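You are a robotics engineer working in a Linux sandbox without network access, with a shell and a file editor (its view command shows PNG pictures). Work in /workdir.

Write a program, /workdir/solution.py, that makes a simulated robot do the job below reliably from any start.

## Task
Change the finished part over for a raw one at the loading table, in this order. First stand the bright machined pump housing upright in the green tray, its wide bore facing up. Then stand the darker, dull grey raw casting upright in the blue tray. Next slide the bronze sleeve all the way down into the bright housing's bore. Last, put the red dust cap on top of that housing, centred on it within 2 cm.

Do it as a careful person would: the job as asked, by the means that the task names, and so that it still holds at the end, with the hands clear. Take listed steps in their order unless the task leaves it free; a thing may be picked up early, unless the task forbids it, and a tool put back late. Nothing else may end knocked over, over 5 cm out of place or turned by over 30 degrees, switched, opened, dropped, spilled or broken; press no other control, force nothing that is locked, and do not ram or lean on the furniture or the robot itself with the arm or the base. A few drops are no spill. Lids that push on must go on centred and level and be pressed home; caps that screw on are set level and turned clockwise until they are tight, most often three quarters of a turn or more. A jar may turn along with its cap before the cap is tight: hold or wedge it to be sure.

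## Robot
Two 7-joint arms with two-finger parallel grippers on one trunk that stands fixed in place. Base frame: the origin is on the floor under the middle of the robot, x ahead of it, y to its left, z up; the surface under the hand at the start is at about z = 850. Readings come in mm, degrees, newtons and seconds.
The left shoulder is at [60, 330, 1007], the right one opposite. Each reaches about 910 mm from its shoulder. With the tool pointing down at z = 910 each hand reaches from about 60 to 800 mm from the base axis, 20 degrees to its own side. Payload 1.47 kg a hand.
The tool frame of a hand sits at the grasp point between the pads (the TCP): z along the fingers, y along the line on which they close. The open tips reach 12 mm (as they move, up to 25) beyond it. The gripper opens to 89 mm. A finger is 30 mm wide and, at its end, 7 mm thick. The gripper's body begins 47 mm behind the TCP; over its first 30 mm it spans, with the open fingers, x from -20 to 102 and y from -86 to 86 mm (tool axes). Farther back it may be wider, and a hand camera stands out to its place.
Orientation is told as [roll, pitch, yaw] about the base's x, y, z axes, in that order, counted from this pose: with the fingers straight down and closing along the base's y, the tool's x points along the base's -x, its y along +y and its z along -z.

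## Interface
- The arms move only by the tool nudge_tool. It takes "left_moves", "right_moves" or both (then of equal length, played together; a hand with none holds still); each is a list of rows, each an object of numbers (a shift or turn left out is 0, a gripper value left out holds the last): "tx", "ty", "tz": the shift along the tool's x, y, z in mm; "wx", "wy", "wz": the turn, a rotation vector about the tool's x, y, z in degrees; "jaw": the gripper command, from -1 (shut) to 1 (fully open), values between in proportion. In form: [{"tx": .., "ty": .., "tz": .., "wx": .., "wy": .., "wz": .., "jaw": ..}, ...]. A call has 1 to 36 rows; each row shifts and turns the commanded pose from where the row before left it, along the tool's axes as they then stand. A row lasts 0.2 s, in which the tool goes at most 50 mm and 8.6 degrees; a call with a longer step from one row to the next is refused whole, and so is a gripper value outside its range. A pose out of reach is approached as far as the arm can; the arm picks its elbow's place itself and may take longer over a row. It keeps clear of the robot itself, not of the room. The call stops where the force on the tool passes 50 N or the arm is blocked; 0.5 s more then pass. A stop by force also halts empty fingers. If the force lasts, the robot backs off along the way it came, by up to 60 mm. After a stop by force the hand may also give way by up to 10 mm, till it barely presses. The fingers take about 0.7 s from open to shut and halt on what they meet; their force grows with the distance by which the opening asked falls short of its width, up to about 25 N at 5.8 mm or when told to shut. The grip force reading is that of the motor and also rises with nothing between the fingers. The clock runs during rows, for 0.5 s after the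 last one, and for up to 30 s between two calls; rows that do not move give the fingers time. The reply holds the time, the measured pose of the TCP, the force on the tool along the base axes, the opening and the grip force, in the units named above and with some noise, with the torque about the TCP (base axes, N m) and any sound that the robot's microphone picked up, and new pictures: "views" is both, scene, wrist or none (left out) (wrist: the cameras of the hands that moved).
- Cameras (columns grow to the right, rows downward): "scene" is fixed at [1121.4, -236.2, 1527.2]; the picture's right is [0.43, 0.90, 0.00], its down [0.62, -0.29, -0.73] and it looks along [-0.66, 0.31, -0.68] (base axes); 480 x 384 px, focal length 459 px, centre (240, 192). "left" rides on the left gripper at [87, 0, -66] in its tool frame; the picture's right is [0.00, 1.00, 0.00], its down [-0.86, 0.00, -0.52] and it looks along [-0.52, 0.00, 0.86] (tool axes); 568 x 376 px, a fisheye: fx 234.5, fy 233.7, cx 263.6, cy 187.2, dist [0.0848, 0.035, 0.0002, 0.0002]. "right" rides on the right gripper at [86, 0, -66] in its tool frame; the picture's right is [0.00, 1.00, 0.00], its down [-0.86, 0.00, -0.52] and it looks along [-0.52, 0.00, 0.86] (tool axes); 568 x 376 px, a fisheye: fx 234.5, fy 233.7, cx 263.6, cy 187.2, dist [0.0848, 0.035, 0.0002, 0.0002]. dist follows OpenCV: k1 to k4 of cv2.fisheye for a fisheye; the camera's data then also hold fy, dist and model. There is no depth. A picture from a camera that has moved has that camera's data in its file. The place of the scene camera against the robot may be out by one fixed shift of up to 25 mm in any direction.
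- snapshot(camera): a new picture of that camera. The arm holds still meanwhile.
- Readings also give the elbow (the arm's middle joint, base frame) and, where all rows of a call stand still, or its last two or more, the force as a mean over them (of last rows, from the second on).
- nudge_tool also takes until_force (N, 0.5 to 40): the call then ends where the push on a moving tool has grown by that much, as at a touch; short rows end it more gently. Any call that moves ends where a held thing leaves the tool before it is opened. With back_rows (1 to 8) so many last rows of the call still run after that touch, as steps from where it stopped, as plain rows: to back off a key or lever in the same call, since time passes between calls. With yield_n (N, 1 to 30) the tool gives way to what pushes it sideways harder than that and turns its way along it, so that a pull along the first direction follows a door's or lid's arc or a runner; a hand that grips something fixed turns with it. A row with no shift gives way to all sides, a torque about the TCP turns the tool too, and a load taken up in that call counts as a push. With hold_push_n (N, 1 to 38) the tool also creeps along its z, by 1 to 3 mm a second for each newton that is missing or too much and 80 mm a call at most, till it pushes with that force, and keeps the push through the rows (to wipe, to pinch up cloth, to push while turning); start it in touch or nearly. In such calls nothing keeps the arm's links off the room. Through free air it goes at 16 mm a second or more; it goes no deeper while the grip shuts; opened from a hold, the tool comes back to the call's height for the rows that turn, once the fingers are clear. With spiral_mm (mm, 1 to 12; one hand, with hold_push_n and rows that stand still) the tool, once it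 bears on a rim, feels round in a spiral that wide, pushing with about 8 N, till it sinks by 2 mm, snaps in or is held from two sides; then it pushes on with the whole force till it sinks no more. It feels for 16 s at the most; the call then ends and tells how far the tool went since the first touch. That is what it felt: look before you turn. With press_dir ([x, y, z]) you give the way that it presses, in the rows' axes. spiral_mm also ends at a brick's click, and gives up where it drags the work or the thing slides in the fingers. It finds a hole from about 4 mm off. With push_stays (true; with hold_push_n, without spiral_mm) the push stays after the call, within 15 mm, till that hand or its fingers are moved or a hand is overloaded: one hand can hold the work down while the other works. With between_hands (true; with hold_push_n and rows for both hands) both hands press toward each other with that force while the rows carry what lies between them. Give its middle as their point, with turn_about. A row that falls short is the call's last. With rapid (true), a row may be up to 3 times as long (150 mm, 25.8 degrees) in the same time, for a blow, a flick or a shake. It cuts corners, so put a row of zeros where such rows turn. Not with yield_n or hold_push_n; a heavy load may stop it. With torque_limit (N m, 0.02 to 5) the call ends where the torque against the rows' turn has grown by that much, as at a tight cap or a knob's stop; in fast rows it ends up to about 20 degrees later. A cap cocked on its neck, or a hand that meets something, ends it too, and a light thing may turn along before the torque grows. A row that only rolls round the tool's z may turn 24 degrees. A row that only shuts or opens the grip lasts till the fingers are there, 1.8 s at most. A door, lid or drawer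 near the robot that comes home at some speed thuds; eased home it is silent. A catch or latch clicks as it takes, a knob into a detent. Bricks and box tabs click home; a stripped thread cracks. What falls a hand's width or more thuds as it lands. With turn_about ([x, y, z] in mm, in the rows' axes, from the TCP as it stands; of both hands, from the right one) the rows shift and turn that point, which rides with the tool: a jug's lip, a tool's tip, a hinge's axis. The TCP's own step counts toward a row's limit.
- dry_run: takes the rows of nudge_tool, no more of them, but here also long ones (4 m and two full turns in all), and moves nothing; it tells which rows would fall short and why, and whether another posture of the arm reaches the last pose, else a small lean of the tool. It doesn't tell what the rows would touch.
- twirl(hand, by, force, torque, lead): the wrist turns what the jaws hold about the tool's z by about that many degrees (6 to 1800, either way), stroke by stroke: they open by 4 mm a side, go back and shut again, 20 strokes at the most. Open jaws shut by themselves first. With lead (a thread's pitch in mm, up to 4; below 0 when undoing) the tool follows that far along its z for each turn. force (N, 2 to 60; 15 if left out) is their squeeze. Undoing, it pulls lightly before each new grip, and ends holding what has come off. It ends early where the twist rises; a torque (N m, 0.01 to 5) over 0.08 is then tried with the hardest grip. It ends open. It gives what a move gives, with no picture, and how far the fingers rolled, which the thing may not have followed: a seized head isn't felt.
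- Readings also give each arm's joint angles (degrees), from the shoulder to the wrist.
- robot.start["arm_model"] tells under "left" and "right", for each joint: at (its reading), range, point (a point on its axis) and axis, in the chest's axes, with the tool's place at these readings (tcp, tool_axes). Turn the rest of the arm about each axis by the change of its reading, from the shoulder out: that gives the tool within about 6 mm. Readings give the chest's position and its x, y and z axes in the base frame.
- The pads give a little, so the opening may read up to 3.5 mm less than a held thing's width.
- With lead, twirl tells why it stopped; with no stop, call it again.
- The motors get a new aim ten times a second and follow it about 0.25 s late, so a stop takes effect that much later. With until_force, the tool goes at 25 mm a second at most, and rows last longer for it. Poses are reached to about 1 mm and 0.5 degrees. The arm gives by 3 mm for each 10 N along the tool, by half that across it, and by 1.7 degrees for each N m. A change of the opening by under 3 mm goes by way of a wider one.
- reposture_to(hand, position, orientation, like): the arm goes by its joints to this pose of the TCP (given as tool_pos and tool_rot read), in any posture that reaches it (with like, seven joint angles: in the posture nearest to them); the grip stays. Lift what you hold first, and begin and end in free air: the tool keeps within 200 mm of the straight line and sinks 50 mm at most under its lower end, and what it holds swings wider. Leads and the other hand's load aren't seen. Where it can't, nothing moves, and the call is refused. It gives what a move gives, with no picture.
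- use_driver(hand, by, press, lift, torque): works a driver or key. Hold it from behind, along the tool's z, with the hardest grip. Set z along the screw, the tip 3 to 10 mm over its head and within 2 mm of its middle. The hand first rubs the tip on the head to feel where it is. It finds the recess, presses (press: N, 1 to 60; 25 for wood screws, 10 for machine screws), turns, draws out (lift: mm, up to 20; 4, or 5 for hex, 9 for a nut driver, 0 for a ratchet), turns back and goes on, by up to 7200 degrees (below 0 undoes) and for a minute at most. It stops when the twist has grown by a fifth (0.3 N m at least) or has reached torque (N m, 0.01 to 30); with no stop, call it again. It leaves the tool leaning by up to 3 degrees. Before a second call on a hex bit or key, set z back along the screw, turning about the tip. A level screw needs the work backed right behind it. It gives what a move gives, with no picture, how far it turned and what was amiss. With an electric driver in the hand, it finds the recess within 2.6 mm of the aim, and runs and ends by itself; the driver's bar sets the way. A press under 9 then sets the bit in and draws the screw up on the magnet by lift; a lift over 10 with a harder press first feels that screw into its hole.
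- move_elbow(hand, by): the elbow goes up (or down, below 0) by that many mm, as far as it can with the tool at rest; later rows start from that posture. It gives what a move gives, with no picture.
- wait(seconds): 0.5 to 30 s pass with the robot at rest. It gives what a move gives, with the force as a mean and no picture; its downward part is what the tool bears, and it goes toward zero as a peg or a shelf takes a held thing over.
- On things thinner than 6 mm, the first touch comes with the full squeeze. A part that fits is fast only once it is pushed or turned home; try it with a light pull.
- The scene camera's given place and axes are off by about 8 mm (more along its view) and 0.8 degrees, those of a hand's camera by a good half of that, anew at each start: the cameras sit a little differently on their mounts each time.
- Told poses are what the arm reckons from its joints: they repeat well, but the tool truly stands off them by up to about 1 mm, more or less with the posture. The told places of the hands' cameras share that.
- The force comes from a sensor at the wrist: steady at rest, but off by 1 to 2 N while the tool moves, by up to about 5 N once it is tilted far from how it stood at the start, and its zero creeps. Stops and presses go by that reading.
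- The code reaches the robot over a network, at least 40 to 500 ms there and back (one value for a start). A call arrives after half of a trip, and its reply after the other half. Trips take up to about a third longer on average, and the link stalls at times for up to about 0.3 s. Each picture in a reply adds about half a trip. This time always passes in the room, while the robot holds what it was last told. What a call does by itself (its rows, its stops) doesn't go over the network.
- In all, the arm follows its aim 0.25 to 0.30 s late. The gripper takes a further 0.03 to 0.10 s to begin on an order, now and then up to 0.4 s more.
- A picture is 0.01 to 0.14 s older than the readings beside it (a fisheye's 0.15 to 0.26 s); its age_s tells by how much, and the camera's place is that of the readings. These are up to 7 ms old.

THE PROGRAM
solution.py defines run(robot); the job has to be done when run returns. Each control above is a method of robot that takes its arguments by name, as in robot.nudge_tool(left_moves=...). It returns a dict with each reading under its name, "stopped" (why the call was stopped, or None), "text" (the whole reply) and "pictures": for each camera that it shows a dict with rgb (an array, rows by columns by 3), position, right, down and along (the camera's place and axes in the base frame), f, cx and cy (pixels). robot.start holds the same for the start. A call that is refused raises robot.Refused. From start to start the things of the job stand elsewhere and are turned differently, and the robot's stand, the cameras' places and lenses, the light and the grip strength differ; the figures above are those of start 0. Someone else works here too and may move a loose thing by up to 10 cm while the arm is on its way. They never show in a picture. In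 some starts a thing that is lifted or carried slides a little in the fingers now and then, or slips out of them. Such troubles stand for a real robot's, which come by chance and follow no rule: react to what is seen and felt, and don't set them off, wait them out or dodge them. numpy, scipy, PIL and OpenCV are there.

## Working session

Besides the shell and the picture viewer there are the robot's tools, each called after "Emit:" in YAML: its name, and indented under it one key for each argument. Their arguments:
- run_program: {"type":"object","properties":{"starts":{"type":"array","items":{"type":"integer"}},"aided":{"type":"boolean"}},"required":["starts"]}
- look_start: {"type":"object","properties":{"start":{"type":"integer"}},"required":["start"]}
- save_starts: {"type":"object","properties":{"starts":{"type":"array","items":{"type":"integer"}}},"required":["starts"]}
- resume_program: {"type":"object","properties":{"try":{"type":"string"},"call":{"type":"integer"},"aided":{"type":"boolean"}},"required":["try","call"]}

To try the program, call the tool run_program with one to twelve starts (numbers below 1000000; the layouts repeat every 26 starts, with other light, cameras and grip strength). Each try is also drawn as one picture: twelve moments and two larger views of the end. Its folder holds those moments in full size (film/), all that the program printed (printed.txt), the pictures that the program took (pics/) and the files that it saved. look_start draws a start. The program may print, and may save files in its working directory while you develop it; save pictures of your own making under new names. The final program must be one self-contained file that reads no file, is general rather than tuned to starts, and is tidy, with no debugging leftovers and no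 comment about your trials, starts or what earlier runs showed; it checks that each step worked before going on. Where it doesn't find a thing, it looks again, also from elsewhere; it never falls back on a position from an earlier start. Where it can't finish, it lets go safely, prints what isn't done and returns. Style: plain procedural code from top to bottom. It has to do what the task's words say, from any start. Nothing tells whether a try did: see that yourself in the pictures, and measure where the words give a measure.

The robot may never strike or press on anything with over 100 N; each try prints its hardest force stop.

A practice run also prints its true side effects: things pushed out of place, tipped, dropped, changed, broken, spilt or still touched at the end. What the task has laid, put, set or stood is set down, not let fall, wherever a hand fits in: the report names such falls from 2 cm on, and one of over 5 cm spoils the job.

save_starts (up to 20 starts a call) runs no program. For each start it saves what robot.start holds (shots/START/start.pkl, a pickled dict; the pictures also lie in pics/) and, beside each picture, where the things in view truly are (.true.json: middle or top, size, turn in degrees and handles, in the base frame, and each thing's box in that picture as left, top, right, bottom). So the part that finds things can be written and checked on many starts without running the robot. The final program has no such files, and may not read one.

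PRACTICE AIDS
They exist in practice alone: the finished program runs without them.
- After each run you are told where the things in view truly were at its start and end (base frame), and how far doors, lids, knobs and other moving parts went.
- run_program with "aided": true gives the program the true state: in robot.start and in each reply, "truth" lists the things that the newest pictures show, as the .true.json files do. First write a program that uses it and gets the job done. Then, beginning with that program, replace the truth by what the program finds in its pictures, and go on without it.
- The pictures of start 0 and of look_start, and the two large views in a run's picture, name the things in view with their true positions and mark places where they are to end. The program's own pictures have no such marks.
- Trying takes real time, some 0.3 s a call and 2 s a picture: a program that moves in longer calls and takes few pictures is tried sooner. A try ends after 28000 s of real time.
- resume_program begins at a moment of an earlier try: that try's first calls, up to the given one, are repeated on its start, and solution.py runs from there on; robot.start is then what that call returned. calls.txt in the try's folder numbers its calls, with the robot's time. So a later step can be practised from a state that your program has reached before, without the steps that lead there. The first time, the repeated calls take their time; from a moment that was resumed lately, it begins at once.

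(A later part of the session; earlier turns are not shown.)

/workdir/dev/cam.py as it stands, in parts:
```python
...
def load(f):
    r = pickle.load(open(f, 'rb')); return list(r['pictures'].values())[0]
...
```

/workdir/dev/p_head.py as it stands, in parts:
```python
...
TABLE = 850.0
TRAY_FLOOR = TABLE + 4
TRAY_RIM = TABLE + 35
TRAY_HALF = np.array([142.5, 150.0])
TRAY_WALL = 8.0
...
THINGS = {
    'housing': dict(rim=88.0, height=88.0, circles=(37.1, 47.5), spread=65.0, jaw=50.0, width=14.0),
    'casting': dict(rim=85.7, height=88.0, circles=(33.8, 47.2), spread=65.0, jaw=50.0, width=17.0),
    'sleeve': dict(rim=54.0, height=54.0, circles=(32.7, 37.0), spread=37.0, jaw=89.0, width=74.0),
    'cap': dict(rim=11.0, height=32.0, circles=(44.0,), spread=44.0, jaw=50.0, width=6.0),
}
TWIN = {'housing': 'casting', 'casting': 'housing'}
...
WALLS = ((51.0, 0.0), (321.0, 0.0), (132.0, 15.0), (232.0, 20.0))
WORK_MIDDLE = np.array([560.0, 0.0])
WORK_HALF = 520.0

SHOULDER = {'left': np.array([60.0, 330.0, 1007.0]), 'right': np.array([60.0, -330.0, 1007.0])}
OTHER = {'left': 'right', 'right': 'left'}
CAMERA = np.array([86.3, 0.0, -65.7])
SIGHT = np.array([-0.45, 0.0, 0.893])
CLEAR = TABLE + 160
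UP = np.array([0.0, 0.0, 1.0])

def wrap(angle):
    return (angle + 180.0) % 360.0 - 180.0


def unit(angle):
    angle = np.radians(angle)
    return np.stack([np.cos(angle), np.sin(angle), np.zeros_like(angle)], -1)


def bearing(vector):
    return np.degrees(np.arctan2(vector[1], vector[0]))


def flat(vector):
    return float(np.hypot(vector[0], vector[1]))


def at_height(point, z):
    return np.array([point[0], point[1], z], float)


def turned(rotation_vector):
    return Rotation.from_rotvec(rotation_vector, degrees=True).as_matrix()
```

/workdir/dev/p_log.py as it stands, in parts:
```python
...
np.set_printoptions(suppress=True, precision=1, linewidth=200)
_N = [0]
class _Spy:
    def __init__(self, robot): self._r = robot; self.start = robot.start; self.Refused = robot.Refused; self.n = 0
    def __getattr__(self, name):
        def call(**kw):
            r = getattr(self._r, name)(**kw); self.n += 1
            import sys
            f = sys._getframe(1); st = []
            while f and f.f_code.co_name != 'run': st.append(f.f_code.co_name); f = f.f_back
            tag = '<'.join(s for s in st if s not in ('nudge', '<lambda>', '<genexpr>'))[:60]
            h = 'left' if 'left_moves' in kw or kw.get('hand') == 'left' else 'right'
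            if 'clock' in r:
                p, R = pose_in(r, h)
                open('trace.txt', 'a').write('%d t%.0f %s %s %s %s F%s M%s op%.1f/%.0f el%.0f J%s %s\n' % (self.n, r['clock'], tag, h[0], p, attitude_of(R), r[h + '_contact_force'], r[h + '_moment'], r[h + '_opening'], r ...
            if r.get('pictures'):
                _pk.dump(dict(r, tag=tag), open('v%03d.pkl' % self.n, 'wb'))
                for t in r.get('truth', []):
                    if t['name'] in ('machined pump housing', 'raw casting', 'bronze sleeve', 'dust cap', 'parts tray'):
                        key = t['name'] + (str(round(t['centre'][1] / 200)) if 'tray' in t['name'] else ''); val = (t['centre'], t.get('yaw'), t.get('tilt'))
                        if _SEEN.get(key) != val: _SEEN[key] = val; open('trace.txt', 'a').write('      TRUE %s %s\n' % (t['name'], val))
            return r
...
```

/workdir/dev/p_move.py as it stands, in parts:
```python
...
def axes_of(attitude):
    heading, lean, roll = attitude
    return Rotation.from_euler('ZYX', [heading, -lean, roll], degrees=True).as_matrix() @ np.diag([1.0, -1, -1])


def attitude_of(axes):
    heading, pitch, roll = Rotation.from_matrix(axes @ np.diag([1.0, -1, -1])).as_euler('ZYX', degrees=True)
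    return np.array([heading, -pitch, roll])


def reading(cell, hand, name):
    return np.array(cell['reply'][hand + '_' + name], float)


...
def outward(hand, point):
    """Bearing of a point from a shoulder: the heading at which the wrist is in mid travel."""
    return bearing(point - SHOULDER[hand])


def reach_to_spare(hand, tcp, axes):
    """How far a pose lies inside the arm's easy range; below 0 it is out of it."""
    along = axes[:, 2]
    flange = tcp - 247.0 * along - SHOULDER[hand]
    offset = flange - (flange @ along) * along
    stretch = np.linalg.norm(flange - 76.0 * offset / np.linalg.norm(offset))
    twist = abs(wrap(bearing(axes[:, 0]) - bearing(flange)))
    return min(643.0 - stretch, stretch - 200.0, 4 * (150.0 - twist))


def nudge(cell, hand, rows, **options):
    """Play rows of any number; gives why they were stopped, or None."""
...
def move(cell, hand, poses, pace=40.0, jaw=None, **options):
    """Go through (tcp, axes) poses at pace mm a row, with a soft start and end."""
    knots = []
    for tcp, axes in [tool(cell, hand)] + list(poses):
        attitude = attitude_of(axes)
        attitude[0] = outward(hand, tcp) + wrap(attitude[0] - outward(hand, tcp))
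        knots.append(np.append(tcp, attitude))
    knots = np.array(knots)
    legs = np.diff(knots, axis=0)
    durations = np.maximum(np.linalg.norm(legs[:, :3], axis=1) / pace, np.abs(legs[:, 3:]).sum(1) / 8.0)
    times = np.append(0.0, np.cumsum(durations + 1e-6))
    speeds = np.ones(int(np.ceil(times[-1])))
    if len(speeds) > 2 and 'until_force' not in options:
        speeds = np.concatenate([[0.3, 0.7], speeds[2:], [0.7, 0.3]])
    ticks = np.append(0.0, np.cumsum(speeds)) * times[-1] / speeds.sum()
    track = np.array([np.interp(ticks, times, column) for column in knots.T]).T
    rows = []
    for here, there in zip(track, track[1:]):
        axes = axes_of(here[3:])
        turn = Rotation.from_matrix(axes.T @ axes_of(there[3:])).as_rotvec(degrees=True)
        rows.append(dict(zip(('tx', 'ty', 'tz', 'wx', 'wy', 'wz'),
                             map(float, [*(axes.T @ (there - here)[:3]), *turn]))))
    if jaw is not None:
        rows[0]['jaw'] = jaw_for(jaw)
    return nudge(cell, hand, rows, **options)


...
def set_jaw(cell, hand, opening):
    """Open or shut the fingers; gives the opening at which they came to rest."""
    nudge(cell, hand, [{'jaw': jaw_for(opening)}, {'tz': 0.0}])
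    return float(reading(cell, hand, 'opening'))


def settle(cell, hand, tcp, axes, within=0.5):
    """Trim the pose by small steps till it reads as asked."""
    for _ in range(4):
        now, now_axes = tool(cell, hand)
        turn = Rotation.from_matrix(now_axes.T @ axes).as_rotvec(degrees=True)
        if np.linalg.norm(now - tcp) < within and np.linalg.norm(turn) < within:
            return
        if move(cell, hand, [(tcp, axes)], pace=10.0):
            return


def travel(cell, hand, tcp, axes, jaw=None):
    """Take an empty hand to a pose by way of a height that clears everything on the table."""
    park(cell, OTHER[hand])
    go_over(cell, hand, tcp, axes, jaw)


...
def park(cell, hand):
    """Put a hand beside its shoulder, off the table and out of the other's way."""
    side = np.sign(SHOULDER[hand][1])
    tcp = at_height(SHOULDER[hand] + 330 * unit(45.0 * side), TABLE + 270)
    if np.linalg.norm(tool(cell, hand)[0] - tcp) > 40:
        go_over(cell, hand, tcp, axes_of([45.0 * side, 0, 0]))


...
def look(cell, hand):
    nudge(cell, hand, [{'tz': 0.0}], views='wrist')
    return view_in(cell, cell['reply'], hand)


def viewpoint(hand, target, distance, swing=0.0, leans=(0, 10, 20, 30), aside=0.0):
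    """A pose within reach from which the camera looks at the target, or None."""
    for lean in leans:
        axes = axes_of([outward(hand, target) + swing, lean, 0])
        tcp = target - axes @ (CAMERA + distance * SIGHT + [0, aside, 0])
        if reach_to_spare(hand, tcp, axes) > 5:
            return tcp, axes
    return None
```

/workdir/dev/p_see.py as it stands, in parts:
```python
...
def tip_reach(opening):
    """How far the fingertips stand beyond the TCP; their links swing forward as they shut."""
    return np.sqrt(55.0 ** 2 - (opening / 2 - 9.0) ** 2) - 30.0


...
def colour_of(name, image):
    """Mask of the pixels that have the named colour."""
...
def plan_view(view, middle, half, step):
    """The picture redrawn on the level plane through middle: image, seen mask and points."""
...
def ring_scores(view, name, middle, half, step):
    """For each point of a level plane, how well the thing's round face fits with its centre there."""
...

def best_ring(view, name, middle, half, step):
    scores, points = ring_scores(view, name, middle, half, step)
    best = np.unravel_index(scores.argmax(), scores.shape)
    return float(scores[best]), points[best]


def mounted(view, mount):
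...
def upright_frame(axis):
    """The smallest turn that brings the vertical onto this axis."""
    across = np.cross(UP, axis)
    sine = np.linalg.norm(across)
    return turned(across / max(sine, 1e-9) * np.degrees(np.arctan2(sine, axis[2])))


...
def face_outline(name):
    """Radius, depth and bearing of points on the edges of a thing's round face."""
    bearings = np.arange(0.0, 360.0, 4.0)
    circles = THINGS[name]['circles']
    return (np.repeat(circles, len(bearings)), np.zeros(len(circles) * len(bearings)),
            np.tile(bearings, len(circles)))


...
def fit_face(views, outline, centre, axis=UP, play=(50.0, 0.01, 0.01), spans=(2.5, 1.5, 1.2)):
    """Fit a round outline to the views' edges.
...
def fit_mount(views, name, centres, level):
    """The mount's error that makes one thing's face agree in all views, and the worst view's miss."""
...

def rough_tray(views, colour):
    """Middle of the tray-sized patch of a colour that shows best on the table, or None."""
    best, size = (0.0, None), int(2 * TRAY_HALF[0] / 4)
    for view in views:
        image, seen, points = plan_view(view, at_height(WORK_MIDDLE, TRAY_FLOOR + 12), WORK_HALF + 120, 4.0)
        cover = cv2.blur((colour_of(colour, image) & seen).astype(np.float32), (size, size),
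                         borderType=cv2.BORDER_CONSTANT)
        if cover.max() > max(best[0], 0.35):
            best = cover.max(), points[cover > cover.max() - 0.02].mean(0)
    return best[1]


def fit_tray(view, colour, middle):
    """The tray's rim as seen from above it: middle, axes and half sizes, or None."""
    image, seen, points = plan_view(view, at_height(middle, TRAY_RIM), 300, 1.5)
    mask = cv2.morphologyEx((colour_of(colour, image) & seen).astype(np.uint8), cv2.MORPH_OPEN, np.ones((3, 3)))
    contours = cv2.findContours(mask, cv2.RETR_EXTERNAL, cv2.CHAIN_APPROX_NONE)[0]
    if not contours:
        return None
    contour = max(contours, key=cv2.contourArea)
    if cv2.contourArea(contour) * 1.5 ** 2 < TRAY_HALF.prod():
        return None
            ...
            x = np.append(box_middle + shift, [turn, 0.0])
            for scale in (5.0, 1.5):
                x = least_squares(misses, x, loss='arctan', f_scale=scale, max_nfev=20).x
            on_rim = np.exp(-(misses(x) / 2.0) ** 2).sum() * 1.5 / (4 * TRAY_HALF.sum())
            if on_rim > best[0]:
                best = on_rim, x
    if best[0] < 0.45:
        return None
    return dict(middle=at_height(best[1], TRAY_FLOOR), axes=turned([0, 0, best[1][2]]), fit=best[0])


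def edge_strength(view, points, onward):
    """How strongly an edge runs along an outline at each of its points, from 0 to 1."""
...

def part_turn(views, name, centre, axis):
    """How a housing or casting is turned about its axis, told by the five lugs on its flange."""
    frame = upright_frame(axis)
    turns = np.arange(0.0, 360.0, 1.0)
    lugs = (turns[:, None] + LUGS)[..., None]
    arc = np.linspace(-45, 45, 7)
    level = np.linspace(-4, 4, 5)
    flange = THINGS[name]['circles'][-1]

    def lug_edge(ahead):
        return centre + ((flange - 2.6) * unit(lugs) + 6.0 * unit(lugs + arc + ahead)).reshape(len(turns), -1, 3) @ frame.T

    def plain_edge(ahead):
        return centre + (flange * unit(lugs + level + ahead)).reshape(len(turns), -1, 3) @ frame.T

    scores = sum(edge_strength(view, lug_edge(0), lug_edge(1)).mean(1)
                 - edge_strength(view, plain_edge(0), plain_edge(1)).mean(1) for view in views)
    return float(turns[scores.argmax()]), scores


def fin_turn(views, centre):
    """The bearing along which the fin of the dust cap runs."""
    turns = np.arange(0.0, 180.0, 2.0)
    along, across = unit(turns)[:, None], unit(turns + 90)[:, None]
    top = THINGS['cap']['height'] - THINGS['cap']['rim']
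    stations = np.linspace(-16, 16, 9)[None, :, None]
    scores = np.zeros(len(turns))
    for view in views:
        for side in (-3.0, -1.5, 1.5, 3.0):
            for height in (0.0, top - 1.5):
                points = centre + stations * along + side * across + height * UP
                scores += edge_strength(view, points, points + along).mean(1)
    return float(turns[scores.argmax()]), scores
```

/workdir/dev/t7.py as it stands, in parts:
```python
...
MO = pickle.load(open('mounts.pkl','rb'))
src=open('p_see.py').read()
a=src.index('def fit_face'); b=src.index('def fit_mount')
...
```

```bash
cd /workdir/dev; python - <<'E'
s=open('p_see.py').read()
s=s.replace('''def best_ring(view, name, middle, half, step):
    scores, points = ring_scores(view, name, middle, half, step)
''','''def best_ring(view, name, middle, half, step):
    """Score and centre of the best fit; the housing is told from the casting by its wider bore."""
    scores, points = ring_scores(view, name, middle, half, step)
    if name in TWIN:
        scores[scores < cv2.dilate(ring_scores(view, TWIN[name], middle, half, step)[0], np.ones((7, 7)))] = 0
''')
s=s.replace("return float(turns[scores.argmax()]), scores","return float(turns[scores.argmax()])")
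s=s.replace("def part_turn(views, name, centre, axis):","def part_turn(view, name, centre, axis):")
s=s.replace('''    scores = sum(edge_strength(view, lug_edge(0), lug_edge(1)).mean(1)
                 - edge_strength(view, plain_edge(0), plain_edge(1)).mean(1) for view in views)
''','''    scores = (edge_strength(view, lug_edge(0), lug_edge(1)) - 0).mean(1)
    scores -= edge_strength(view, plain_edge(0), plain_edge(1)).mean(1)
''').replace("(edge_strength(view, lug_edge(0), lug_edge(1)) - 0).mean(1)","edge_strength(view, lug_edge(0), lug_edge(1)).mean(1)")
s=s.replace("def fin_turn(views, centre):","def fin_turn(view, centre):")
s=s.replace('''    for view in views:
        for side in (-3.0, -1.5, 1.5, 3.0):
            for height in (0.0, top - 1.5):
                points = centre + stations * along + side * across + height * UP
                scores += edge_strength(view, points, points + along).mean(1)
''','''    for side in (-3.0, -1.5, 1.5, 3.0):
        for height in (0.0, top - 1.5):
            points = centre + stations * along + side * across + height * UP
            scores += edge_strength(view, points, points + along).mean(1)
''')
a=s.index("def rough_tray"); b=s.index("def fit_tray")
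s=s[:a]+'''def rough_tray(view, colour):
    """The tray-sized patch of a colour on the table, or None."""
    image, seen, points = plan_view(view, at_height(WORK_MIDDLE, TRAY_FLOOR + 12), WORK_HALF + 120, 4.0)
    size = int(2 * TRAY_HALF[0] / 4)
    cover = cv2.blur((colour_of(colour, image) & seen).astype(np.float32), (size, size),
                     borderType=cv2.BORDER_CONSTANT)
    if cover.max() < 0.35:
        return None
    return dict(middle=at_height(points[cover > cover.max() - 0.02].mean(0), TRAY_FLOOR), axes=np.eye(3))


'''+s[b:]
s=s.replace(", axes=turned([0, 0, best[1][2]]), fit=best[0])",", axes=turned([0, 0, best[1][2]]))")
s=s.replace("middle, axes and half sizes, or None","its middle and axes, or None")
open('p_see.py','w').write(s)

s=open('p_head.py').read()
s=s.replace("CLEAR = TABLE + 160\n","")
s=s.replace("""SHOULDER =""","""LOOKOUTS = (((520, -130), 0), ((520, 130), 0), ((430, -300), 60), ((430, 300), -60),
            ((700, -100), 0), ((700, 200), 0), ((380, -20), -90), ((380, 20), 90))
CARRY_GAP = 14.0
ATTEMPTS = 7

SHOULDER =""")
open('p_head.py','w').write(s)

s=open('p_move.py').read()
s=s.replace('''        attitude = attitude_of(axes)
        attitude[0] = outward(hand, tcp) + wrap(attitude[0] - outward(hand, tcp))
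        knots.append(np.append(tcp, attitude))
''','''        knots.append([*tcp, heading_for(hand, tcp, axes), *attitude_of(axes)[1:]])
''')
s=s.replace('''def reach_to_spare(''','''def heading_for(hand, tcp, axes):
    """The heading counted so that a turn between two poses keeps the wrist off its stops."""
    return outward(hand, tcp) + wrap(bearing(axes[:, 0]) - outward(hand, tcp))


def reach_to_spare(''')
s=s.replace('''    now, now_axes = tool(cell, hand)
    poses = [(at_height(now, max(now[2], CLEAR)), now_axes), (at_height(tcp, max(tcp[2], CLEAR)), axes), (tcp, axes)]
''','''    now, now_axes = tool(cell, hand)
    clear = clear_height(cell)
    poses = [(at_height(now, max(now[2], clear)), now_axes), (at_height(tcp, max(tcp[2], clear)), axes), (tcp, axes)]
''')
s=s.replace('''def travel(''','''def top_of(name, thing):
    return thing['centre'][2] - THINGS[name]['rim'] + THINGS[name]['height']


def clear_height(cell):
    """Height of the TCP at which the fingers pass over everything on the table."""
    return 42.0 + max([TRAY_FLOOR + THINGS['housing']['height']]
                      + [top_of(name, thing) for name, thing in cell['things'].items()])


def travel(''')
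a=s.index("def viewpoint")
s=s[:a]+'''def look_at(cell, hand, target, distance, swing=0.0, leans=(25, 15, 33, 0, 42), aside=0.0):
    """A view of the target from about that distance, or None where the arm cannot get there."""
    for lean in leans:
        axes = axes_of([outward(hand, target) + swing, lean, 0])
        tcp = target - axes @ (CAMERA + distance * SIGHT + [0, aside, 0])
        sight = axes @ SIGHT
        tcp += sight * max(clear_height(cell) - tcp[2], 0.0) / sight[2]
        if reach_to_spare(hand, tcp, axes) > 5:
            travel(cell, hand, tcp, axes, jaw=89.0)
            return look(cell, hand)
    return None
'''
open('p_move.py','w').write(s)
E
cat > p_find.py <<'E'


# ---------------------------------------------------------------- finding things

def nearer_hand(point):
    return min(SHOULDER, key=lambda hand: flat(point - SHOULDER[hand]))


def beyond_tray(tray, points):
    """How far points lie outside a tray's outer wall; below 0 they are inside it."""
    over = np.abs((points - tray['middle']) @ tray['axes'])[..., :2] - TRAY_HALF
    return np.linalg.norm(np.maximum(over, 0), axis=-1) + np.minimum(over.max(-1), 0)


def standing_at(cell, name, point):
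    """Where the face of a thing is that stands at this point, on the table or in a tray."""
    in_tray = any(beyond_tray(tray, point) < 0 for tray in cell['trays'].values())
    return at_height(point, (TRAY_FLOOR if in_tray else TABLE) + THINGS[name]['rim'])


def along_sight(view, point, level):
    """The point at this level that the view shows in the same place."""
    ray = point - view['position']
    return view['position'] + ray * (level - view['position'][2]) / ray[2]


def notice(cell, view, name, near, half, least=0.5):
    """Note where a thing stands upright within half of a point; tells whether the view shows it."""
    score, centre = best_ring(view, name, standing_at(cell, name, near), half, 2.0 if half > 40 else 1.0)
    if score < least:
        return False
    centre = along_sight(view, centre, standing_at(cell, name, centre)[2])
    centre, axis, share = fit_face([view], face_outline(name), centre)
    DBG('notice', name, 'score %.2f share %.2f' % (score, share), centre)
    if share < 0.5:
        return False
    turn = part_turn(view, name, centre, axis) if name in TWIN else fin_turn(view, centre) if name == 'cap' else 0.0
    cell['things'][name] = dict(centre=centre, turn=turn)
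    return True


def search(cell, wanted):
    """Look over the table from one place after another till the wanted thing or tray is known."""
    for target, swing in LOOKOUTS:
        if wanted in cell['things'] or wanted in cell['trays']:
            return True
        target = at_height(target, TABLE)
        view = look_at(cell, nearer_hand(target), target, 420.0, swing, leans=(20, 30, 10, 40))
        if view is None:
            continue
        for colour in ('blue', 'green'):
            tray = None if colour in cell['trays'] else rough_tray(view, colour)
            if tray:
                cell['trays'][colour] = tray
        for name in THINGS:
            if name not in cell['things']:
                notice(cell, view, name, at_height(WORK_MIDDLE, TABLE), WORK_HALF, 0.7 if name == 'cap' else 0.55)
    return wanted in cell['things'] or wanted in cell['trays']


def calibrate(cell, hand):
    """Work out how a hand's camera sits on its mount, from five views of the sleeve or the cap."""
    for _ in range(3):
        names = [name for name in ('sleeve', 'cap') if search(cell, name)]
        if not names:
            return
        name = min(names, key=lambda name: flat(cell['things'][name]['centre'] - SHOULDER[hand]))
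        target = cell['things'][name]['centre']
        views, centres = [], []
        for distance, swing, aside in ((190, 100, 30), (190, 0, -30), (190, -100, 0), (300, -60, 110), (300, 40, -110)):
            view = look_at(cell, hand, target, distance, swing, (0, 10, 20, 30), aside)
            if view is None:
                continue
            score, centre = max((best_ring(view, name, target + rise * UP, 32, 1.0) for rise in range(-24, 25, 6)),
                                key=lambda found: found[0])
            if score < 0.4:
                break
            views.append(view)
            centres.append(fit_face([view], face_outline(name), centre, play=(50, 8, 1.0))[0])
        if len(views) >= 4:
            mount, miss = fit_mount(views, name, centres, target[2])
            DBG('mount', hand, name, mount, '%.2f' % miss)
            if miss < 0.8:
                cell['mount'][hand] = mount
                return
        del cell['things'][name]
    print('The %s camera is used as it is told.' % hand)


def locate(cell, name):
    """Measure a standing thing from close above, and search for it where it has gone elsewhere."""
    for swing in (0.0, 0.0, 50.0, -50.0):
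        if not search(cell, name):
            return False
        aim = cell['things'][name]['centre']
        view = look_at(cell, nearer_hand(aim), aim, 170.0, swing)
        if view is None or not notice(cell, view, name, aim, 130.0):
            del cell['things'][name]
        elif flat(cell['things'][name]['centre'] - aim) < 40:
            return True
    return False


def locate_tray(cell, colour):
    """Measure a tray from above, and look again at what stands in it."""
    for swing in (0.0, 0.0, 40.0, -40.0):
        if not search(cell, colour):
            return False
        aim = at_height(cell['trays'][colour]['middle'], TRAY_RIM)
        hand = nearer_hand(aim)
        view = look_at(cell, hand, aim - 40 * unit(outward(hand, aim)), 300.0, swing, (25, 32, 40, 48))
        tray = view and fit_tray(view, colour, aim)
        DBG('tray', colour, tray and (tray['middle'], round(bearing(tray['axes'][:, 0]), 1)))
        if not tray:
            del cell['trays'][colour]
            continue
        cell['trays'][colour] = tray
        if flat(tray['middle'] - aim) < 50:
            for name in TWIN:
                notice(cell, view, name, tray['middle'], 130.0, 0.6)
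            return True
    return False
E
cat > p_plan.py <<'E'


# ---------------------------------------------------------------- planning

def hand_points(opening):
    """Corners of the fingers and of the gripper's body, in the tool's axes."""
    tip, inner = tip_reach(opening), opening / 2
    profile = ((inner, tip), (inner + 8, tip), (inner + 16, tip - 28), (inner + 30, tip - 45))
    fingers = [(x, side * y, z) for x in (-15, 15) for side in (-1, 1) for y, z in profile]
    return np.array(fingers + [(x, y, -47.0) for x in (-20, 40, 102) for y in range(-86, 87, 43)])


def room_for_hand(cell, tcp, axes, opening, ignore):
    """The least gap between a hand at this pose and the trays' walls or the other things."""
    points = tcp + hand_points(opening) @ axes.T
    gaps = [np.maximum(np.abs(beyond_tray(tray, points) + TRAY_WALL / 2) - TRAY_WALL / 2, points[:, 2] - TRAY_RIM)
            for tray in cell['trays'].values()]
    gaps += [np.maximum(np.linalg.norm((points - thing['centre'])[:, :2], axis=1) - THINGS[name]['spread'],
                        points[:, 2] - top_of(name, thing))
             for name, thing in cell['things'].items() if name not in ignore]
    return float(np.min(gaps))


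def strain(cell, hand, tcp, axes, opening, ignore):
    """Cost of a pose for want of reach or room; infinite where it cannot be had."""
    reach = min(reach_to_spare(hand, tcp + rise * UP, axes) for rise in (0.0, 50.0))
    gap = room_for_hand(cell, tcp, axes, opening, ignore) if reach > 3 else 0.0
    return 0.6 * max(0.0, 50 - reach) + 3 * max(0.0, 15 - gap) if gap > 2 else np.inf


def grips_on(cell, name):
    """The ways to take a standing thing, each as (cost, tcp, axes).

    The heavy parts are pinched deep by their wall with the fingers upright, the sleeve is taken
    across its top and the cap by its fin; for these two the hand may lean to reach farther.
    """
    centre, turn = cell['things'][name]['centre'], cell['things'][name]['turn']
    if name in TWIN:
        return [(cost, centre + np.mean(THINGS[name]['circles']) * unit(turn + wall) - 8 * UP,
                 axes_of([turn + wall + side, 0, 0])) for wall, cost in WALLS for side in (-90, 90)]
    grips = []
    for lean in (0.0, 8.0, 16.0, 24.0):
        for heading in (turn, turn + 180) if name == 'cap' else range(0, 360, 20):
            axes = axes_of([heading, lean, 0])
            tips = centre + ((4.0 if name == 'cap' else -17.0) + 15 * np.sin(np.radians(lean))) * UP
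            grips.append((1.5 * lean, tips - tip_reach(THINGS[name]['width']) * axes[:, 2], axes))
    return grips


def best_plan(cell, name, spots, onto=None):
    """The easiest way for one hand to take a thing to one of the (cost, spot) pairs, or None."""
    centre, opening = cell['things'][name]['centre'], THINGS[name]['jaw']
    picks = [(cost + strain(cell, hand, tcp, axes, opening, [name]), hand, tcp, axes)
             for hand in SHOULDER for cost, tcp, axes in grips_on(cell, name)]
    best = dict(cost=np.inf)
    for spot_cost, spot in sorted(spots, key=lambda spot: spot[0]):
        for pick_cost, hand, tcp, axes in sorted(picks, key=lambda pick: pick[0]):
            if spot_cost + pick_cost >= best['cost']:
                break
            for turn in np.arange(-180.0, 180.0, 15.0):
                spin = turned(turn * UP)
                there = spot + spin @ (tcp - centre), spin @ axes
                heading = heading_for(hand, *there)
                cost = (spot_cost + pick_cost + 0.08 * abs(heading - heading_for(hand, tcp, axes))
                        + 0.08 * abs(heading - outward(hand, spot)))
                if cost < best['cost']:
                    cost += strain(cell, hand, *there, opening, [name, onto])
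                if cost < best['cost']:
                    best = dict(cost=cost, name=name, hand=hand, tcp=tcp, axes=axes, origin=centre,
                                spot=spot, end_axes=there[1])
    DBG('plan', name, *([best['hand'], 'cost %.0f' % best['cost'], best['tcp'], attitude_of(best['axes']), best['spot'], attitude_of(best['end_axes'])] if 'hand' in best else []))
    return best if 'hand' in best else None


def gap_to_others(cell, name, spot):
    return min([flat(spot - thing['centre']) - THINGS[other]['spread'] - THINGS[name]['spread']
                for other, thing in cell['things'].items() if other != name], default=np.inf)


def tray_spots(cell, name, colour):
    """Free places in a tray, each as (cost, spot): the roomier and the nearer, the cheaper."""
    tray, spots = cell['trays'][colour], []
    free = TRAY_HALF - TRAY_WALL - THINGS[name]['spread']
    for x in np.linspace(7 - free[0], free[0] - 7, 9):
        for y in np.linspace(7 - free[1], free[1] - 7, 9):
            spot = standing_at(cell, name, tray['middle'] + tray['axes'] @ [x, y, 0])
            gap = gap_to_others(cell, name, spot)
            if gap > 6:
                wall = min(free[0] - abs(x), free[1] - abs(y))
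                far = flat(spot - SHOULDER[nearer_hand(spot)])
                spots.append((max(0, 25 - wall) + 0.7 * max(0, 45 - gap) + 0.3 * max(0, far - 620), spot))
    return spots


def table_spots(cell, name):
    """Bare places on the table beside the trays at which both hands can take a thing."""
    middle = np.array([450.0, 0.0, TABLE])
    view = look_at(cell, nearer_hand(cell['things'][name]['centre']), middle, 380.0, leans=(25,))
    image, seen, points = plan_view(view, middle, 330, 2.0)
    shade = np.sqrt(cv2.GaussianBlur(image, (0, 0), 1.2) + 4)
    slope = np.sqrt(sum(cv2.Sobel(shade, cv2.CV_32F, *order, scale=1 / 8) ** 2 for order in ((1, 0), (0, 1))).sum(-1))
    from_trays = np.min([beyond_tray(tray, points) for tray in cell['trays'].values()], axis=0)
    bare = seen & (slope < 0.45) & (from_trays > 0)
    labels = cv2.connectedComponents(bare.astype(np.uint8), connectivity=4)[1]
    table = labels == np.bincount(labels[bare & (from_trays < 40)], minlength=1).argmax()
    room = 2.0 * cv2.distanceTransform((table & bare).astype(np.uint8), cv2.DIST_L2, 5) - THINGS[name]['spread']
    DBGIMG('bare', image, table)
    spots = []
    for point, gap in zip(points[::8, ::8].reshape(-1, 3), room[::8, ::8].ravel()):
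        spot = standing_at(cell, name, point)
        gap = min(gap, gap_to_others(cell, name, spot) - 10)
        far = max(flat(spot - shoulder) for shoulder in SHOULDER.values())
        if gap > 0 and far < 650 and flat(spot - cell['things'][name]['centre']) > 40:
            spots.append((max(0, 20 - gap) + 0.3 * max(0, far - 590)
                          + 0.05 * flat(spot - cell['things'][name]['centre']), spot))
    return spots


def carry_path(cell, held, goal, end_axes):
    """Poses that bring a held thing over the goal, low and round what stands in the way."""
    hand, name = held['hand'], held['name']
    tcp, axes = tool(cell, hand)
    start = tcp + axes @ held['centre']
    first = np.array([heading_for(hand, tcp, axes), *attitude_of(axes)[1:]])
    last = np.array([heading_for(hand, goal - end_axes @ held['centre'], end_axes), *attitude_of(end_axes)[1:]])
    way = at_height(goal - start, 0.0)
    share = np.linspace(0.0, 1.0, 25)
    attitudes = [axes_of(first + part * (last - first)) for part in share]
    best = (np.inf, None)
    for bow in (0, 40, -40, 80, -80, 120, -120, 150, -150, 180, -180):
        for inset in (0.3, 0.12, 0.02):
            aside = bow * unit(bearing(way) + 90)
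            corners = np.array([start, start + inset * way + aside, start + (1 - inset) * way + aside, start + way])
            lengths = np.append(0.0, np.cumsum(np.linalg.norm(np.diff(corners, axis=0), axis=1) + 1e-6))
            run_up = share * lengths[-1]
            points = np.array([np.interp(run_up, lengths, column) for column in corners.T]).T
            below = np.full(len(share), TRAY_RIM)
            for other, thing in cell['things'].items():
                near = np.linalg.norm((points - thing['centre'])[:, :2], axis=1) < THINGS[other]['spread'] + 70
                if other != name:
                    below[near] = np.maximum(below[near], top_of(other, thing))
            below = (below - np.maximum(np.abs(run_up - run_up[:, None]) - run_up[1], 0)).max(1)
            points[:, 2] = below + CARRY_GAP + THINGS[name]['rim']
            poses = [(point - axes @ held['centre'], axes) for point, axes in zip(points, attitudes)]
            reach = min(reach_to_spare(hand, *pose) for pose in poses)
            cost = lengths[-1] * (1 + 0.08 * (below - TRAY_RIM).mean()) + 100 * max(0.0, 5 - reach)
            if cost < best[0]:
                best = cost, poses
    return best[1]
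E
cat > p_task.py <<'E'


# ---------------------------------------------------------------- handling

def rise(cell, hand, by, pace=25.0):
    tcp, axes = tool(cell, hand)
    return move(cell, hand, [(tcp + by * UP, axes)], pace)


def let_go(cell, hand, opening):
    """Open the fingers and lift them clear."""
    set_jaw(cell, hand, opening)
    rise(cell, hand, max(clear_height(cell) - tool(cell, hand)[0][2], 5.0))


def measure_held(cell, held, view):
    """Bring up to date how a thing sits in the fingers; tells whether the view shows it there."""
    tcp, axes = tool(cell, held['hand'])
    outline = face_outline(held['name'])
    fits = [fit_face([view], outline, tcp + axes @ (held['centre'] - slide * held['axis']), axes @ held['axis'], (3, 3, 4))
            for slide in (0, 3, 6, 9, 12, 16, 20)]
    centre, axis, share = max(fits, key=lambda fit: fit[2])
    DBG('held', held['name'], np.array([f[2] * 10 for f in fits]), 'moved', axes @ (axes.T @ (centre - tcp) - held['centre']), 'tilt', np.degrees(axis[:2]), 'at', centre)
    if share > 0.45:
        held.update(centre=axes.T @ (centre - tcp), axis=axes.T @ axis)
    return share > 0.45


def pick_up(cell, plan):
    """Take a thing as planned and lift it a little; gives how it is held, or None."""
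    name, hand, axes = plan['name'], plan['hand'], plan['axes']
    opening, before = THINGS[name]['jaw'], cell['things'][name]
    hover = top_of(name, before) + 12 + tip_reach(opening) + 15 * abs(axes[2, 0])
    travel(cell, hand, at_height(plan['tcp'], hover), axes, jaw=opening)
    if not notice(cell, look(cell, hand), name, before['centre'], 20.0, 0.2):
        return None
    centre = cell['things'][name]['centre']
    cell['things'][name]['turn'] = before['turn']
    if flat(centre - before['centre']) > 8:
        return None
    tcp = plan['tcp'] + centre - plan['origin']
    if move(cell, hand, [(at_height(tcp, hover), axes), (tcp, axes)], pace=4.0, until_force=7.0):
        let_go(cell, hand, opening)
        return None
    settle(cell, hand, tcp, axes)
    tcp, axes = tool(cell, hand)
    held = dict(name=name, hand=hand, centre=axes.T @ (centre - tcp), axis=axes.T @ UP, origin=centre, origin_axes=axes)
    width = set_jaw(cell, hand, 0.0)
    if not -4.5 < width - THINGS[name]['width'] < (22 if name in TWIN else 3):
        let_go(cell, hand, opening)
        return None
    if rise(cell, hand, 15.0, pace=5.0) or not still_held(cell, held):
        let_go(cell, hand, opening)
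        return None
    return held


def still_held(cell, held):
    view = look(cell, held['hand'])
    if reading(cell, held['hand'], 'opening') < THINGS[held['name']]['width'] - 4.5:
        return False
    measure_held(cell, held, view)
    return True


def carry(cell, held, goal, end_axes):
    """Bring a held thing over the goal; tells whether it is still in the fingers."""
    poses = carry_path(cell, held, goal, end_axes)
    stopped = move(cell, held['hand'], poses, pace=22.0)
    if not stopped and still_held(cell, held):
        return True
    print('The %s did not get there: %s' % (held['name'], stopped))
    let_go(cell, held['hand'], THINGS[held['name']]['jaw'])
    del cell['things'][held['name']]
    return False


def pose_for(held, spot, axes):
    """The pose, near these axes, at which a held thing is upright with its face at the spot."""
    axis = axes @ held['axis']
    if flat(axis) > np.radians(2.5):
        axes = upright_frame(axis).T @ axes
    return spot - axes @ held['centre'], axes


def lower(cell, held, spot, axes, force=5.0):
    """Lower a held thing toward a spot till it bears; gives how far above the spot it stopped."""
    hand = held['hand']
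    tcp, axes = pose_for(held, spot, axes)
    settle(cell, hand, at_height(tcp, tool(cell, hand)[0][2]), axes)
    move(cell, hand, [(tcp - 6 * UP, axes)], pace=2.5, until_force=force)
    return tool(cell, hand)[0][2] - tcp[2]


def transfer(cell, plan):
    """Take a thing to the planned spot and set it down; tells whether it was set down there."""
    name, spot = plan['name'], plan['spot']
    held = pick_up(cell, plan)
    if held is None or not carry(cell, held, spot, plan['end_axes']):
        return False
    short = lower(cell, held, spot, plan['end_axes'])
    DBG('lowered', name, 'short %.1f' % short)
    let_go(cell, held['hand'], THINGS[name]['jaw'])
    cell['things'][name]['centre'] = spot
    return True


# ---------------------------------------------------------------- the job

def stands_in(cell, name, colour):
    return beyond_tray(cell['trays'][colour], cell['things'][name]['centre']) < -TRAY_WALL - 45


def stand_in_tray(cell, name, colour):
    """Stand a part upright in a tray, by way of the table where one hand cannot do it alone."""
    for _ in range(ATTEMPTS):
        if not (locate_tray(cell, colour) and locate(cell, name)):
            return False
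        if stands_in(cell, name, colour):
            return True
        plan = best_plan(cell, name, tray_spots(cell, name, colour)) or best_plan(cell, name, table_spots(cell, name))
        if plan is None:
            return False
        transfer(cell, plan)
    return False


def bring_over_housing(cell, name):
    """Fetch the sleeve or the cap and hold it just over the housing; gives how it is held, or None."""
    if not locate(cell, name):
        return None
    above = THINGS[name]['rim'] * UP
    plan = best_plan(cell, name, [(0.0, cell['things']['housing']['centre'] + above)], 'housing')
    if plan is None:
        plan = best_plan(cell, name, table_spots(cell, name))
        if plan:
            transfer(cell, plan)
        return None
    held = pick_up(cell, plan)
    back = 70 * unit(bearing(plan['end_axes'][:, 0]))
    if held is None or not carry(cell, held, plan['spot'] - back, plan['end_axes']):
        return None
    notice(cell, look(cell, held['hand']), 'housing', plan['spot'], 30.0, 0.2)
    return dict(held, end_axes=plan['end_axes'])


def fit_sleeve(cell):
    locate(cell, 'housing')
    held = bring_over_housing(cell, 'sleeve')
    if held is None:
        return False
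    hand, bore = held['hand'], cell['things']['housing']['centre']
    short = lower(cell, held, bore + 24 * UP, held['end_axes'])
    DBG('sleeve short %.1f' % short)
    look(cell, hand)
    if short > 10:
        nudge(cell, hand, [{'tz': 0.0}] * 3, hold_push_n=10.0, spiral_mm=4.0, press_dir=list(map(float, tool(cell, hand)[1].T @ -UP)))
        look(cell, hand)
    let_go(cell, hand, 89.0)
    cell['things']['sleeve']['centre'] = bore
    look_at(cell, hand, bore, 170.0)
    look_at(cell, hand, bore, 170.0, leans=(0, 45))
    return True


def fit_cap(cell):
    locate(cell, 'housing')
    held = bring_over_housing(cell, 'cap')
    if held is None:
        return False
    cell['robot'].snapshot(camera='scene')
    hand, bore = held['hand'], cell['things']['housing']['centre']
    short = lower(cell, held, bore + 11 * UP - 6 * UP, held['end_axes'])
    DBG('cap short %.1f' % short)
    cell['things']['cap']['centre'] = bore + 11 * UP
    let_go(cell, hand, 50.0)
    look_at(cell, hand, bore, 170.0)
    look_at(cell, hand, bore, 170.0, leans=(0, 45))
    return True


def run(robot):
    cell = dict(robot=robot, reply=robot.start, mount={}, things={}, trays={})
    for hand in ('right', 'left'):
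        calibrate(cell, hand)
    done = (stand_in_tray(cell, 'housing', 'green') and stand_in_tray(cell, 'casting', 'blue')
            and fit_sleeve(cell) and fit_cap(cell))
    for hand in SHOULDER:
        park(cell, hand)
    print('done', done)
E
python - <<'E'
s=open('/workdir/dev/p_log.py').read()
s=s.replace("_N = [0]\n","""def DBG(*a): open('trace.txt', 'a').write('   # ' + ' '.join(str(x) for x in a) + '\\n')
def DBGIMG(n, image, mask): cv2.imwrite(n + '%d.png' % _tm.time(), np.hstack([np.clip(image, 0, 255)[:, :, ::-1], np.repeat(mask[..., None], 3, 2) * 255]).astype(np.uint8))
""")
s=s.replace("key = t['name'] + (str(round(t['centre'][1] / 200)) if 'tray' in t['name'] else ''); val = (t['centre'], t.get('yaw'), t.get('tilt'))","key = t['name']; val = (t.get('centre') or t['top'], t.get('yaw'), t.get('tilt'))")
s=s.replace("'dust cap', 'parts tray')","'dust cap', 'green parts tray', 'blue parts tray')")
open('/workdir/dev/p_log.py','w').write(s)
E
cat > build.sh <<'E'
#!/bin/bash
cd /workdir/dev
cat p_head.py p_see.py p_move.py p_find.py p_plan.py p_task.py ${1:-} p_log.py > ../solution.py
python -m py_compile ../solution.py
E
chmod +x build.sh; ./build.sh
cat > tplan.py <<'E'
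import pickle,time
for f in ('p_head','p_see','p_move','p_find','p_plan','p_task'): exec(open('/workdir/dev/%s.py'%f).read())
np.set_printoptions(suppress=True, precision=0, linewidth=200)
def DBG(*a): pass
L=pickle.load(open('layouts.pkl','rb'))
for s,T in L.items():
    h=np.array(T['machined pump housing']['centre'])
    cell=dict(things=dict(housing=dict(centre=h+[3,1,44],turn=0.),casting=dict(centre=h+[16,366,41.7],turn=0.),sleeve=dict(centre=np.array(T['bronze sleeve']['centre'])+[0,0,27],turn=0.),cap=dict(centre=at_height(T['dust cap']['centre'],861),turn=T['dust cap']['yaw'])),
      trays=dict(blue=dict(middle=at_height(h+[43,-39,0],854),axes=np.eye(3)),green=dict(middle=at_height(h+[86,296,0],854),axes=np.eye(3))))
    out=[];t0=time.time()
    for name,col in (('housing','green'),('casting','blue'),('sleeve',None),('cap',None)):
        spots=tray_spots(cell,name,col) if col else [(0,cell['things']['housing']['centre']+THINGS[name]['rim']*UP)]
        p=best_plan(cell,name,spots,None if col else 'housing')
        if p is None:
            out.append('RELAY'); cell['things'][name]['centre']=standing_at(cell,name,np.array([520.,-60,0])); p=best_plan(cell,name,spots,None if col else 'housing')
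            if p is None: out.append('FAIL'); break
        held=dict(name=name,hand=p['hand'],centre=p['axes'].T@(p['origin']-p['tcp']))
        tool=lambda c,h:(p['tcp'],p['axes'])
        P=carry_path(cell,held,p['spot'],p['end_axes'])
        ln=sum(flat(a[0]-b[0]) for a,b in zip(P,P[1:]))
        out.append('%s c%.0f %s r%.0f L%.0f z%.0f'%(p['hand'][0],p['cost'],(p['spot']-cell['trays'][col]['middle'])[:2] if col else 'lean%.0f'%attitude_of(p['axes'])[1],min(reach_to_spare(p['hand'],*q) for q in P),ln,max(q[0][2] for q in P)))
        cell['things'][name]['centre']=p['spot'] if name!='sleeve' else cell['things']['housing']['centre']
    print(s,' | '.join(out),'%.1fs'%(time.time()-t0))
E
python tplan.py
```

```text
0 l c19 [ 31. -52.] r46 L268 z979 | l c2 [-47.  52.] r59 L367 z977 | l c12 lean8 r80 L455 z1012 | l c11 lean-0 r49 L286 z996 0.2s
1 r c45 [-62. -70.] r49 L218 z979 | l c30 [-47.  52.] r23 L516 z996 | l c2 lean-0 r78 L370 z1010 | l c5 lean-0 r84 L244 z996 0.7s
2 r c24 [ 16. -52.] r51 L243 z979 | r c23 [ 31. -35.] r73 L525 z977 | r c19 lean8 r69 L424 z1012 | r c13 lean8 r75 L260 z998 0.4s
3 r c48 [-62. -70.] r54 L210 z979 | l c44 [-47.  52.] r10 L516 z996 | l c14 lean8 r98 L263 z1012 | l c13 lean8 r105 L181 z998 0.8s
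4 r c109 [-62. -70.] r6 L232 z979 | RELAY | r c3 [-31.  35.] r53 L189 z977 | l c24 lean16 r65 L334 z1014 | l c30 lean16 r70 L269 z999 1.0s
5 l c10 [ 47. -52.] r52 L274 z979 | l c0 [-31.   0.] r57 L417 z977 | l c13 lean8 r79 L339 z1012 | l c13 lean-0 r47 L297 z996 0.1s
6 r c52 [-62. -70.] r50 L211 z979 | l c46 [-62.  70.] r21 L508 z996 | l c12 lean-0 r49 L312 z1010 | l c52 lean16 r106 L146 z999 0.8s
7 l c10 [ 47. -52.] r49 L276 z979 | l c1 [-31.  52.] r51 L367 z977 | l c12 lean8 r94 L399 z1012 | l c8 lean-0 r63 L292 z996 0.2s
8 r c47 [-62. -70.] r49 L212 z979 | l c24 [-47.  52.] r33 L516 z996 | l c9 lean-0 r75 L370 z1010 | l c4 lean-0 r90 L216 z996 0.6s
9 r c49 [-62. -70.] r53 L210 z979 | l c19 [-47.  52.] r40 L516 z996 | l c7 lean-0 r88 L369 z1010 | r c19 lean8 r66 L173 z998 0.5s
10 l c8 [ 47. -52.] r70 L275 z979 | l c0 [ 0. 35.] r55 L384 z977 | l c0 lean-0 r74 L391 z1010 | l c0 lean-0 r80 L297 z996 0.1s
11 l c10 [ 47. -52.] r52 L274 z979 | l c0 [-31.   0.] r56 L417 z977 | l c13 lean8 r78 L488 z1012 | l c12 lean-0 r47 L283 z996 0.2s
12 l c38 [ 47. -52.] r51 L275 z979 | l c10 [-47.  52.] r53 L361 z977 | l c21 lean8 r51 L330 z1012 | l c16 lean8 r58 L307 z998 0.4s
13 r c46 [-62. -70.] r58 L212 z979 | r c43 [-31. -35.] r30 L648 z996 | r c12 lean8 r80 L245 z1012 | r c14 lean-0 r49 L215 z996 0.7s
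14 l c8 [ 47. -52.] r63 L275 z979 | l c0 [-31.  35.] r57 L384 z977 | l c1 lean-0 r65 L331 z1010 | l c3 lean-0 r71 L276 z996 0.1s
15 r c46 [-62. -70.] r49 L218 z979 | l c30 [-47.  52.] r23 L516 z977 | r c17 lean8 r75 L500 z1012 | l c4 lean-0 r83 L269 z996 0.7s
16 RELAY | l c108 [-62. -70.] r9 L208 z979 | RELAY | r c21 [-47. -52.] r50 L223 z977 | l c36 lean24 r72 L260 z1015 | l c42 lean24 r80 L266 z1000 0.8s
17 l c39 [  0. -52.] r46 L259 z979 | l c3 [-47.  52.] r58 L447 z996 | l c13 lean8 r77 L325 z1012 | l c18 lean-0 r46 L250 z996 0.2s
18 r c24 [ 16. -52.] r49 L243 z979 | r c23 [ 31. -35.] r70 L531 z977 | r c19 lean8 r67 L435 z1012 | l c12 lean-0 r47 L289 z996 0.4s
19 r c49 [-62. -70.] r53 L210 z979 | l c19 [-47.  52.] r41 L516 z977 | l c4 lean-0 r74 L338 z1010 | r c21 lean8 r64 L158 z998 0.5s
20 RELAY | FAIL 0.4s
21 r c11 [ 47. -52.] r53 L256 z979 | r c12 [-31.  35.] r54 L395 z977 | l c14 lean8 r79 L352 z1012 | r c13 lean8 r77 L308 z998 0.2s
22 l c50 [ 31. -52.] r55 L236 z979 | l c7 [-47.  52.] r56 L360 z977 | l c25 lean16 r79 L341 z1014 | l c26 lean8 r49 L285 z998 0.3s
23 r c60 [-62. -70.] r50 L222 z979 | l c54 [-62.  70.] r8 L508 z977 | l c13 lean8 r52 L402 z1012 | l c17 lean8 r68 L211 z998 0.7s
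24 l c8 [ 47. -52.] r71 L275 z979 | l c0 [ 0. 35.] r58 L384 z977 | l c0 lean-0 r76 L487 z1010 | l c6 lean-0 r78 L302 z996 0.1s
25 r c82 [-62. -70.] r36 L222 z979 | RELAY | r c3 [-31.  35.] r71 L222 z977 | r c26 lean16 r63 L285 z1014 | r c27 lean16 r68 L201 z999 0.9s
```

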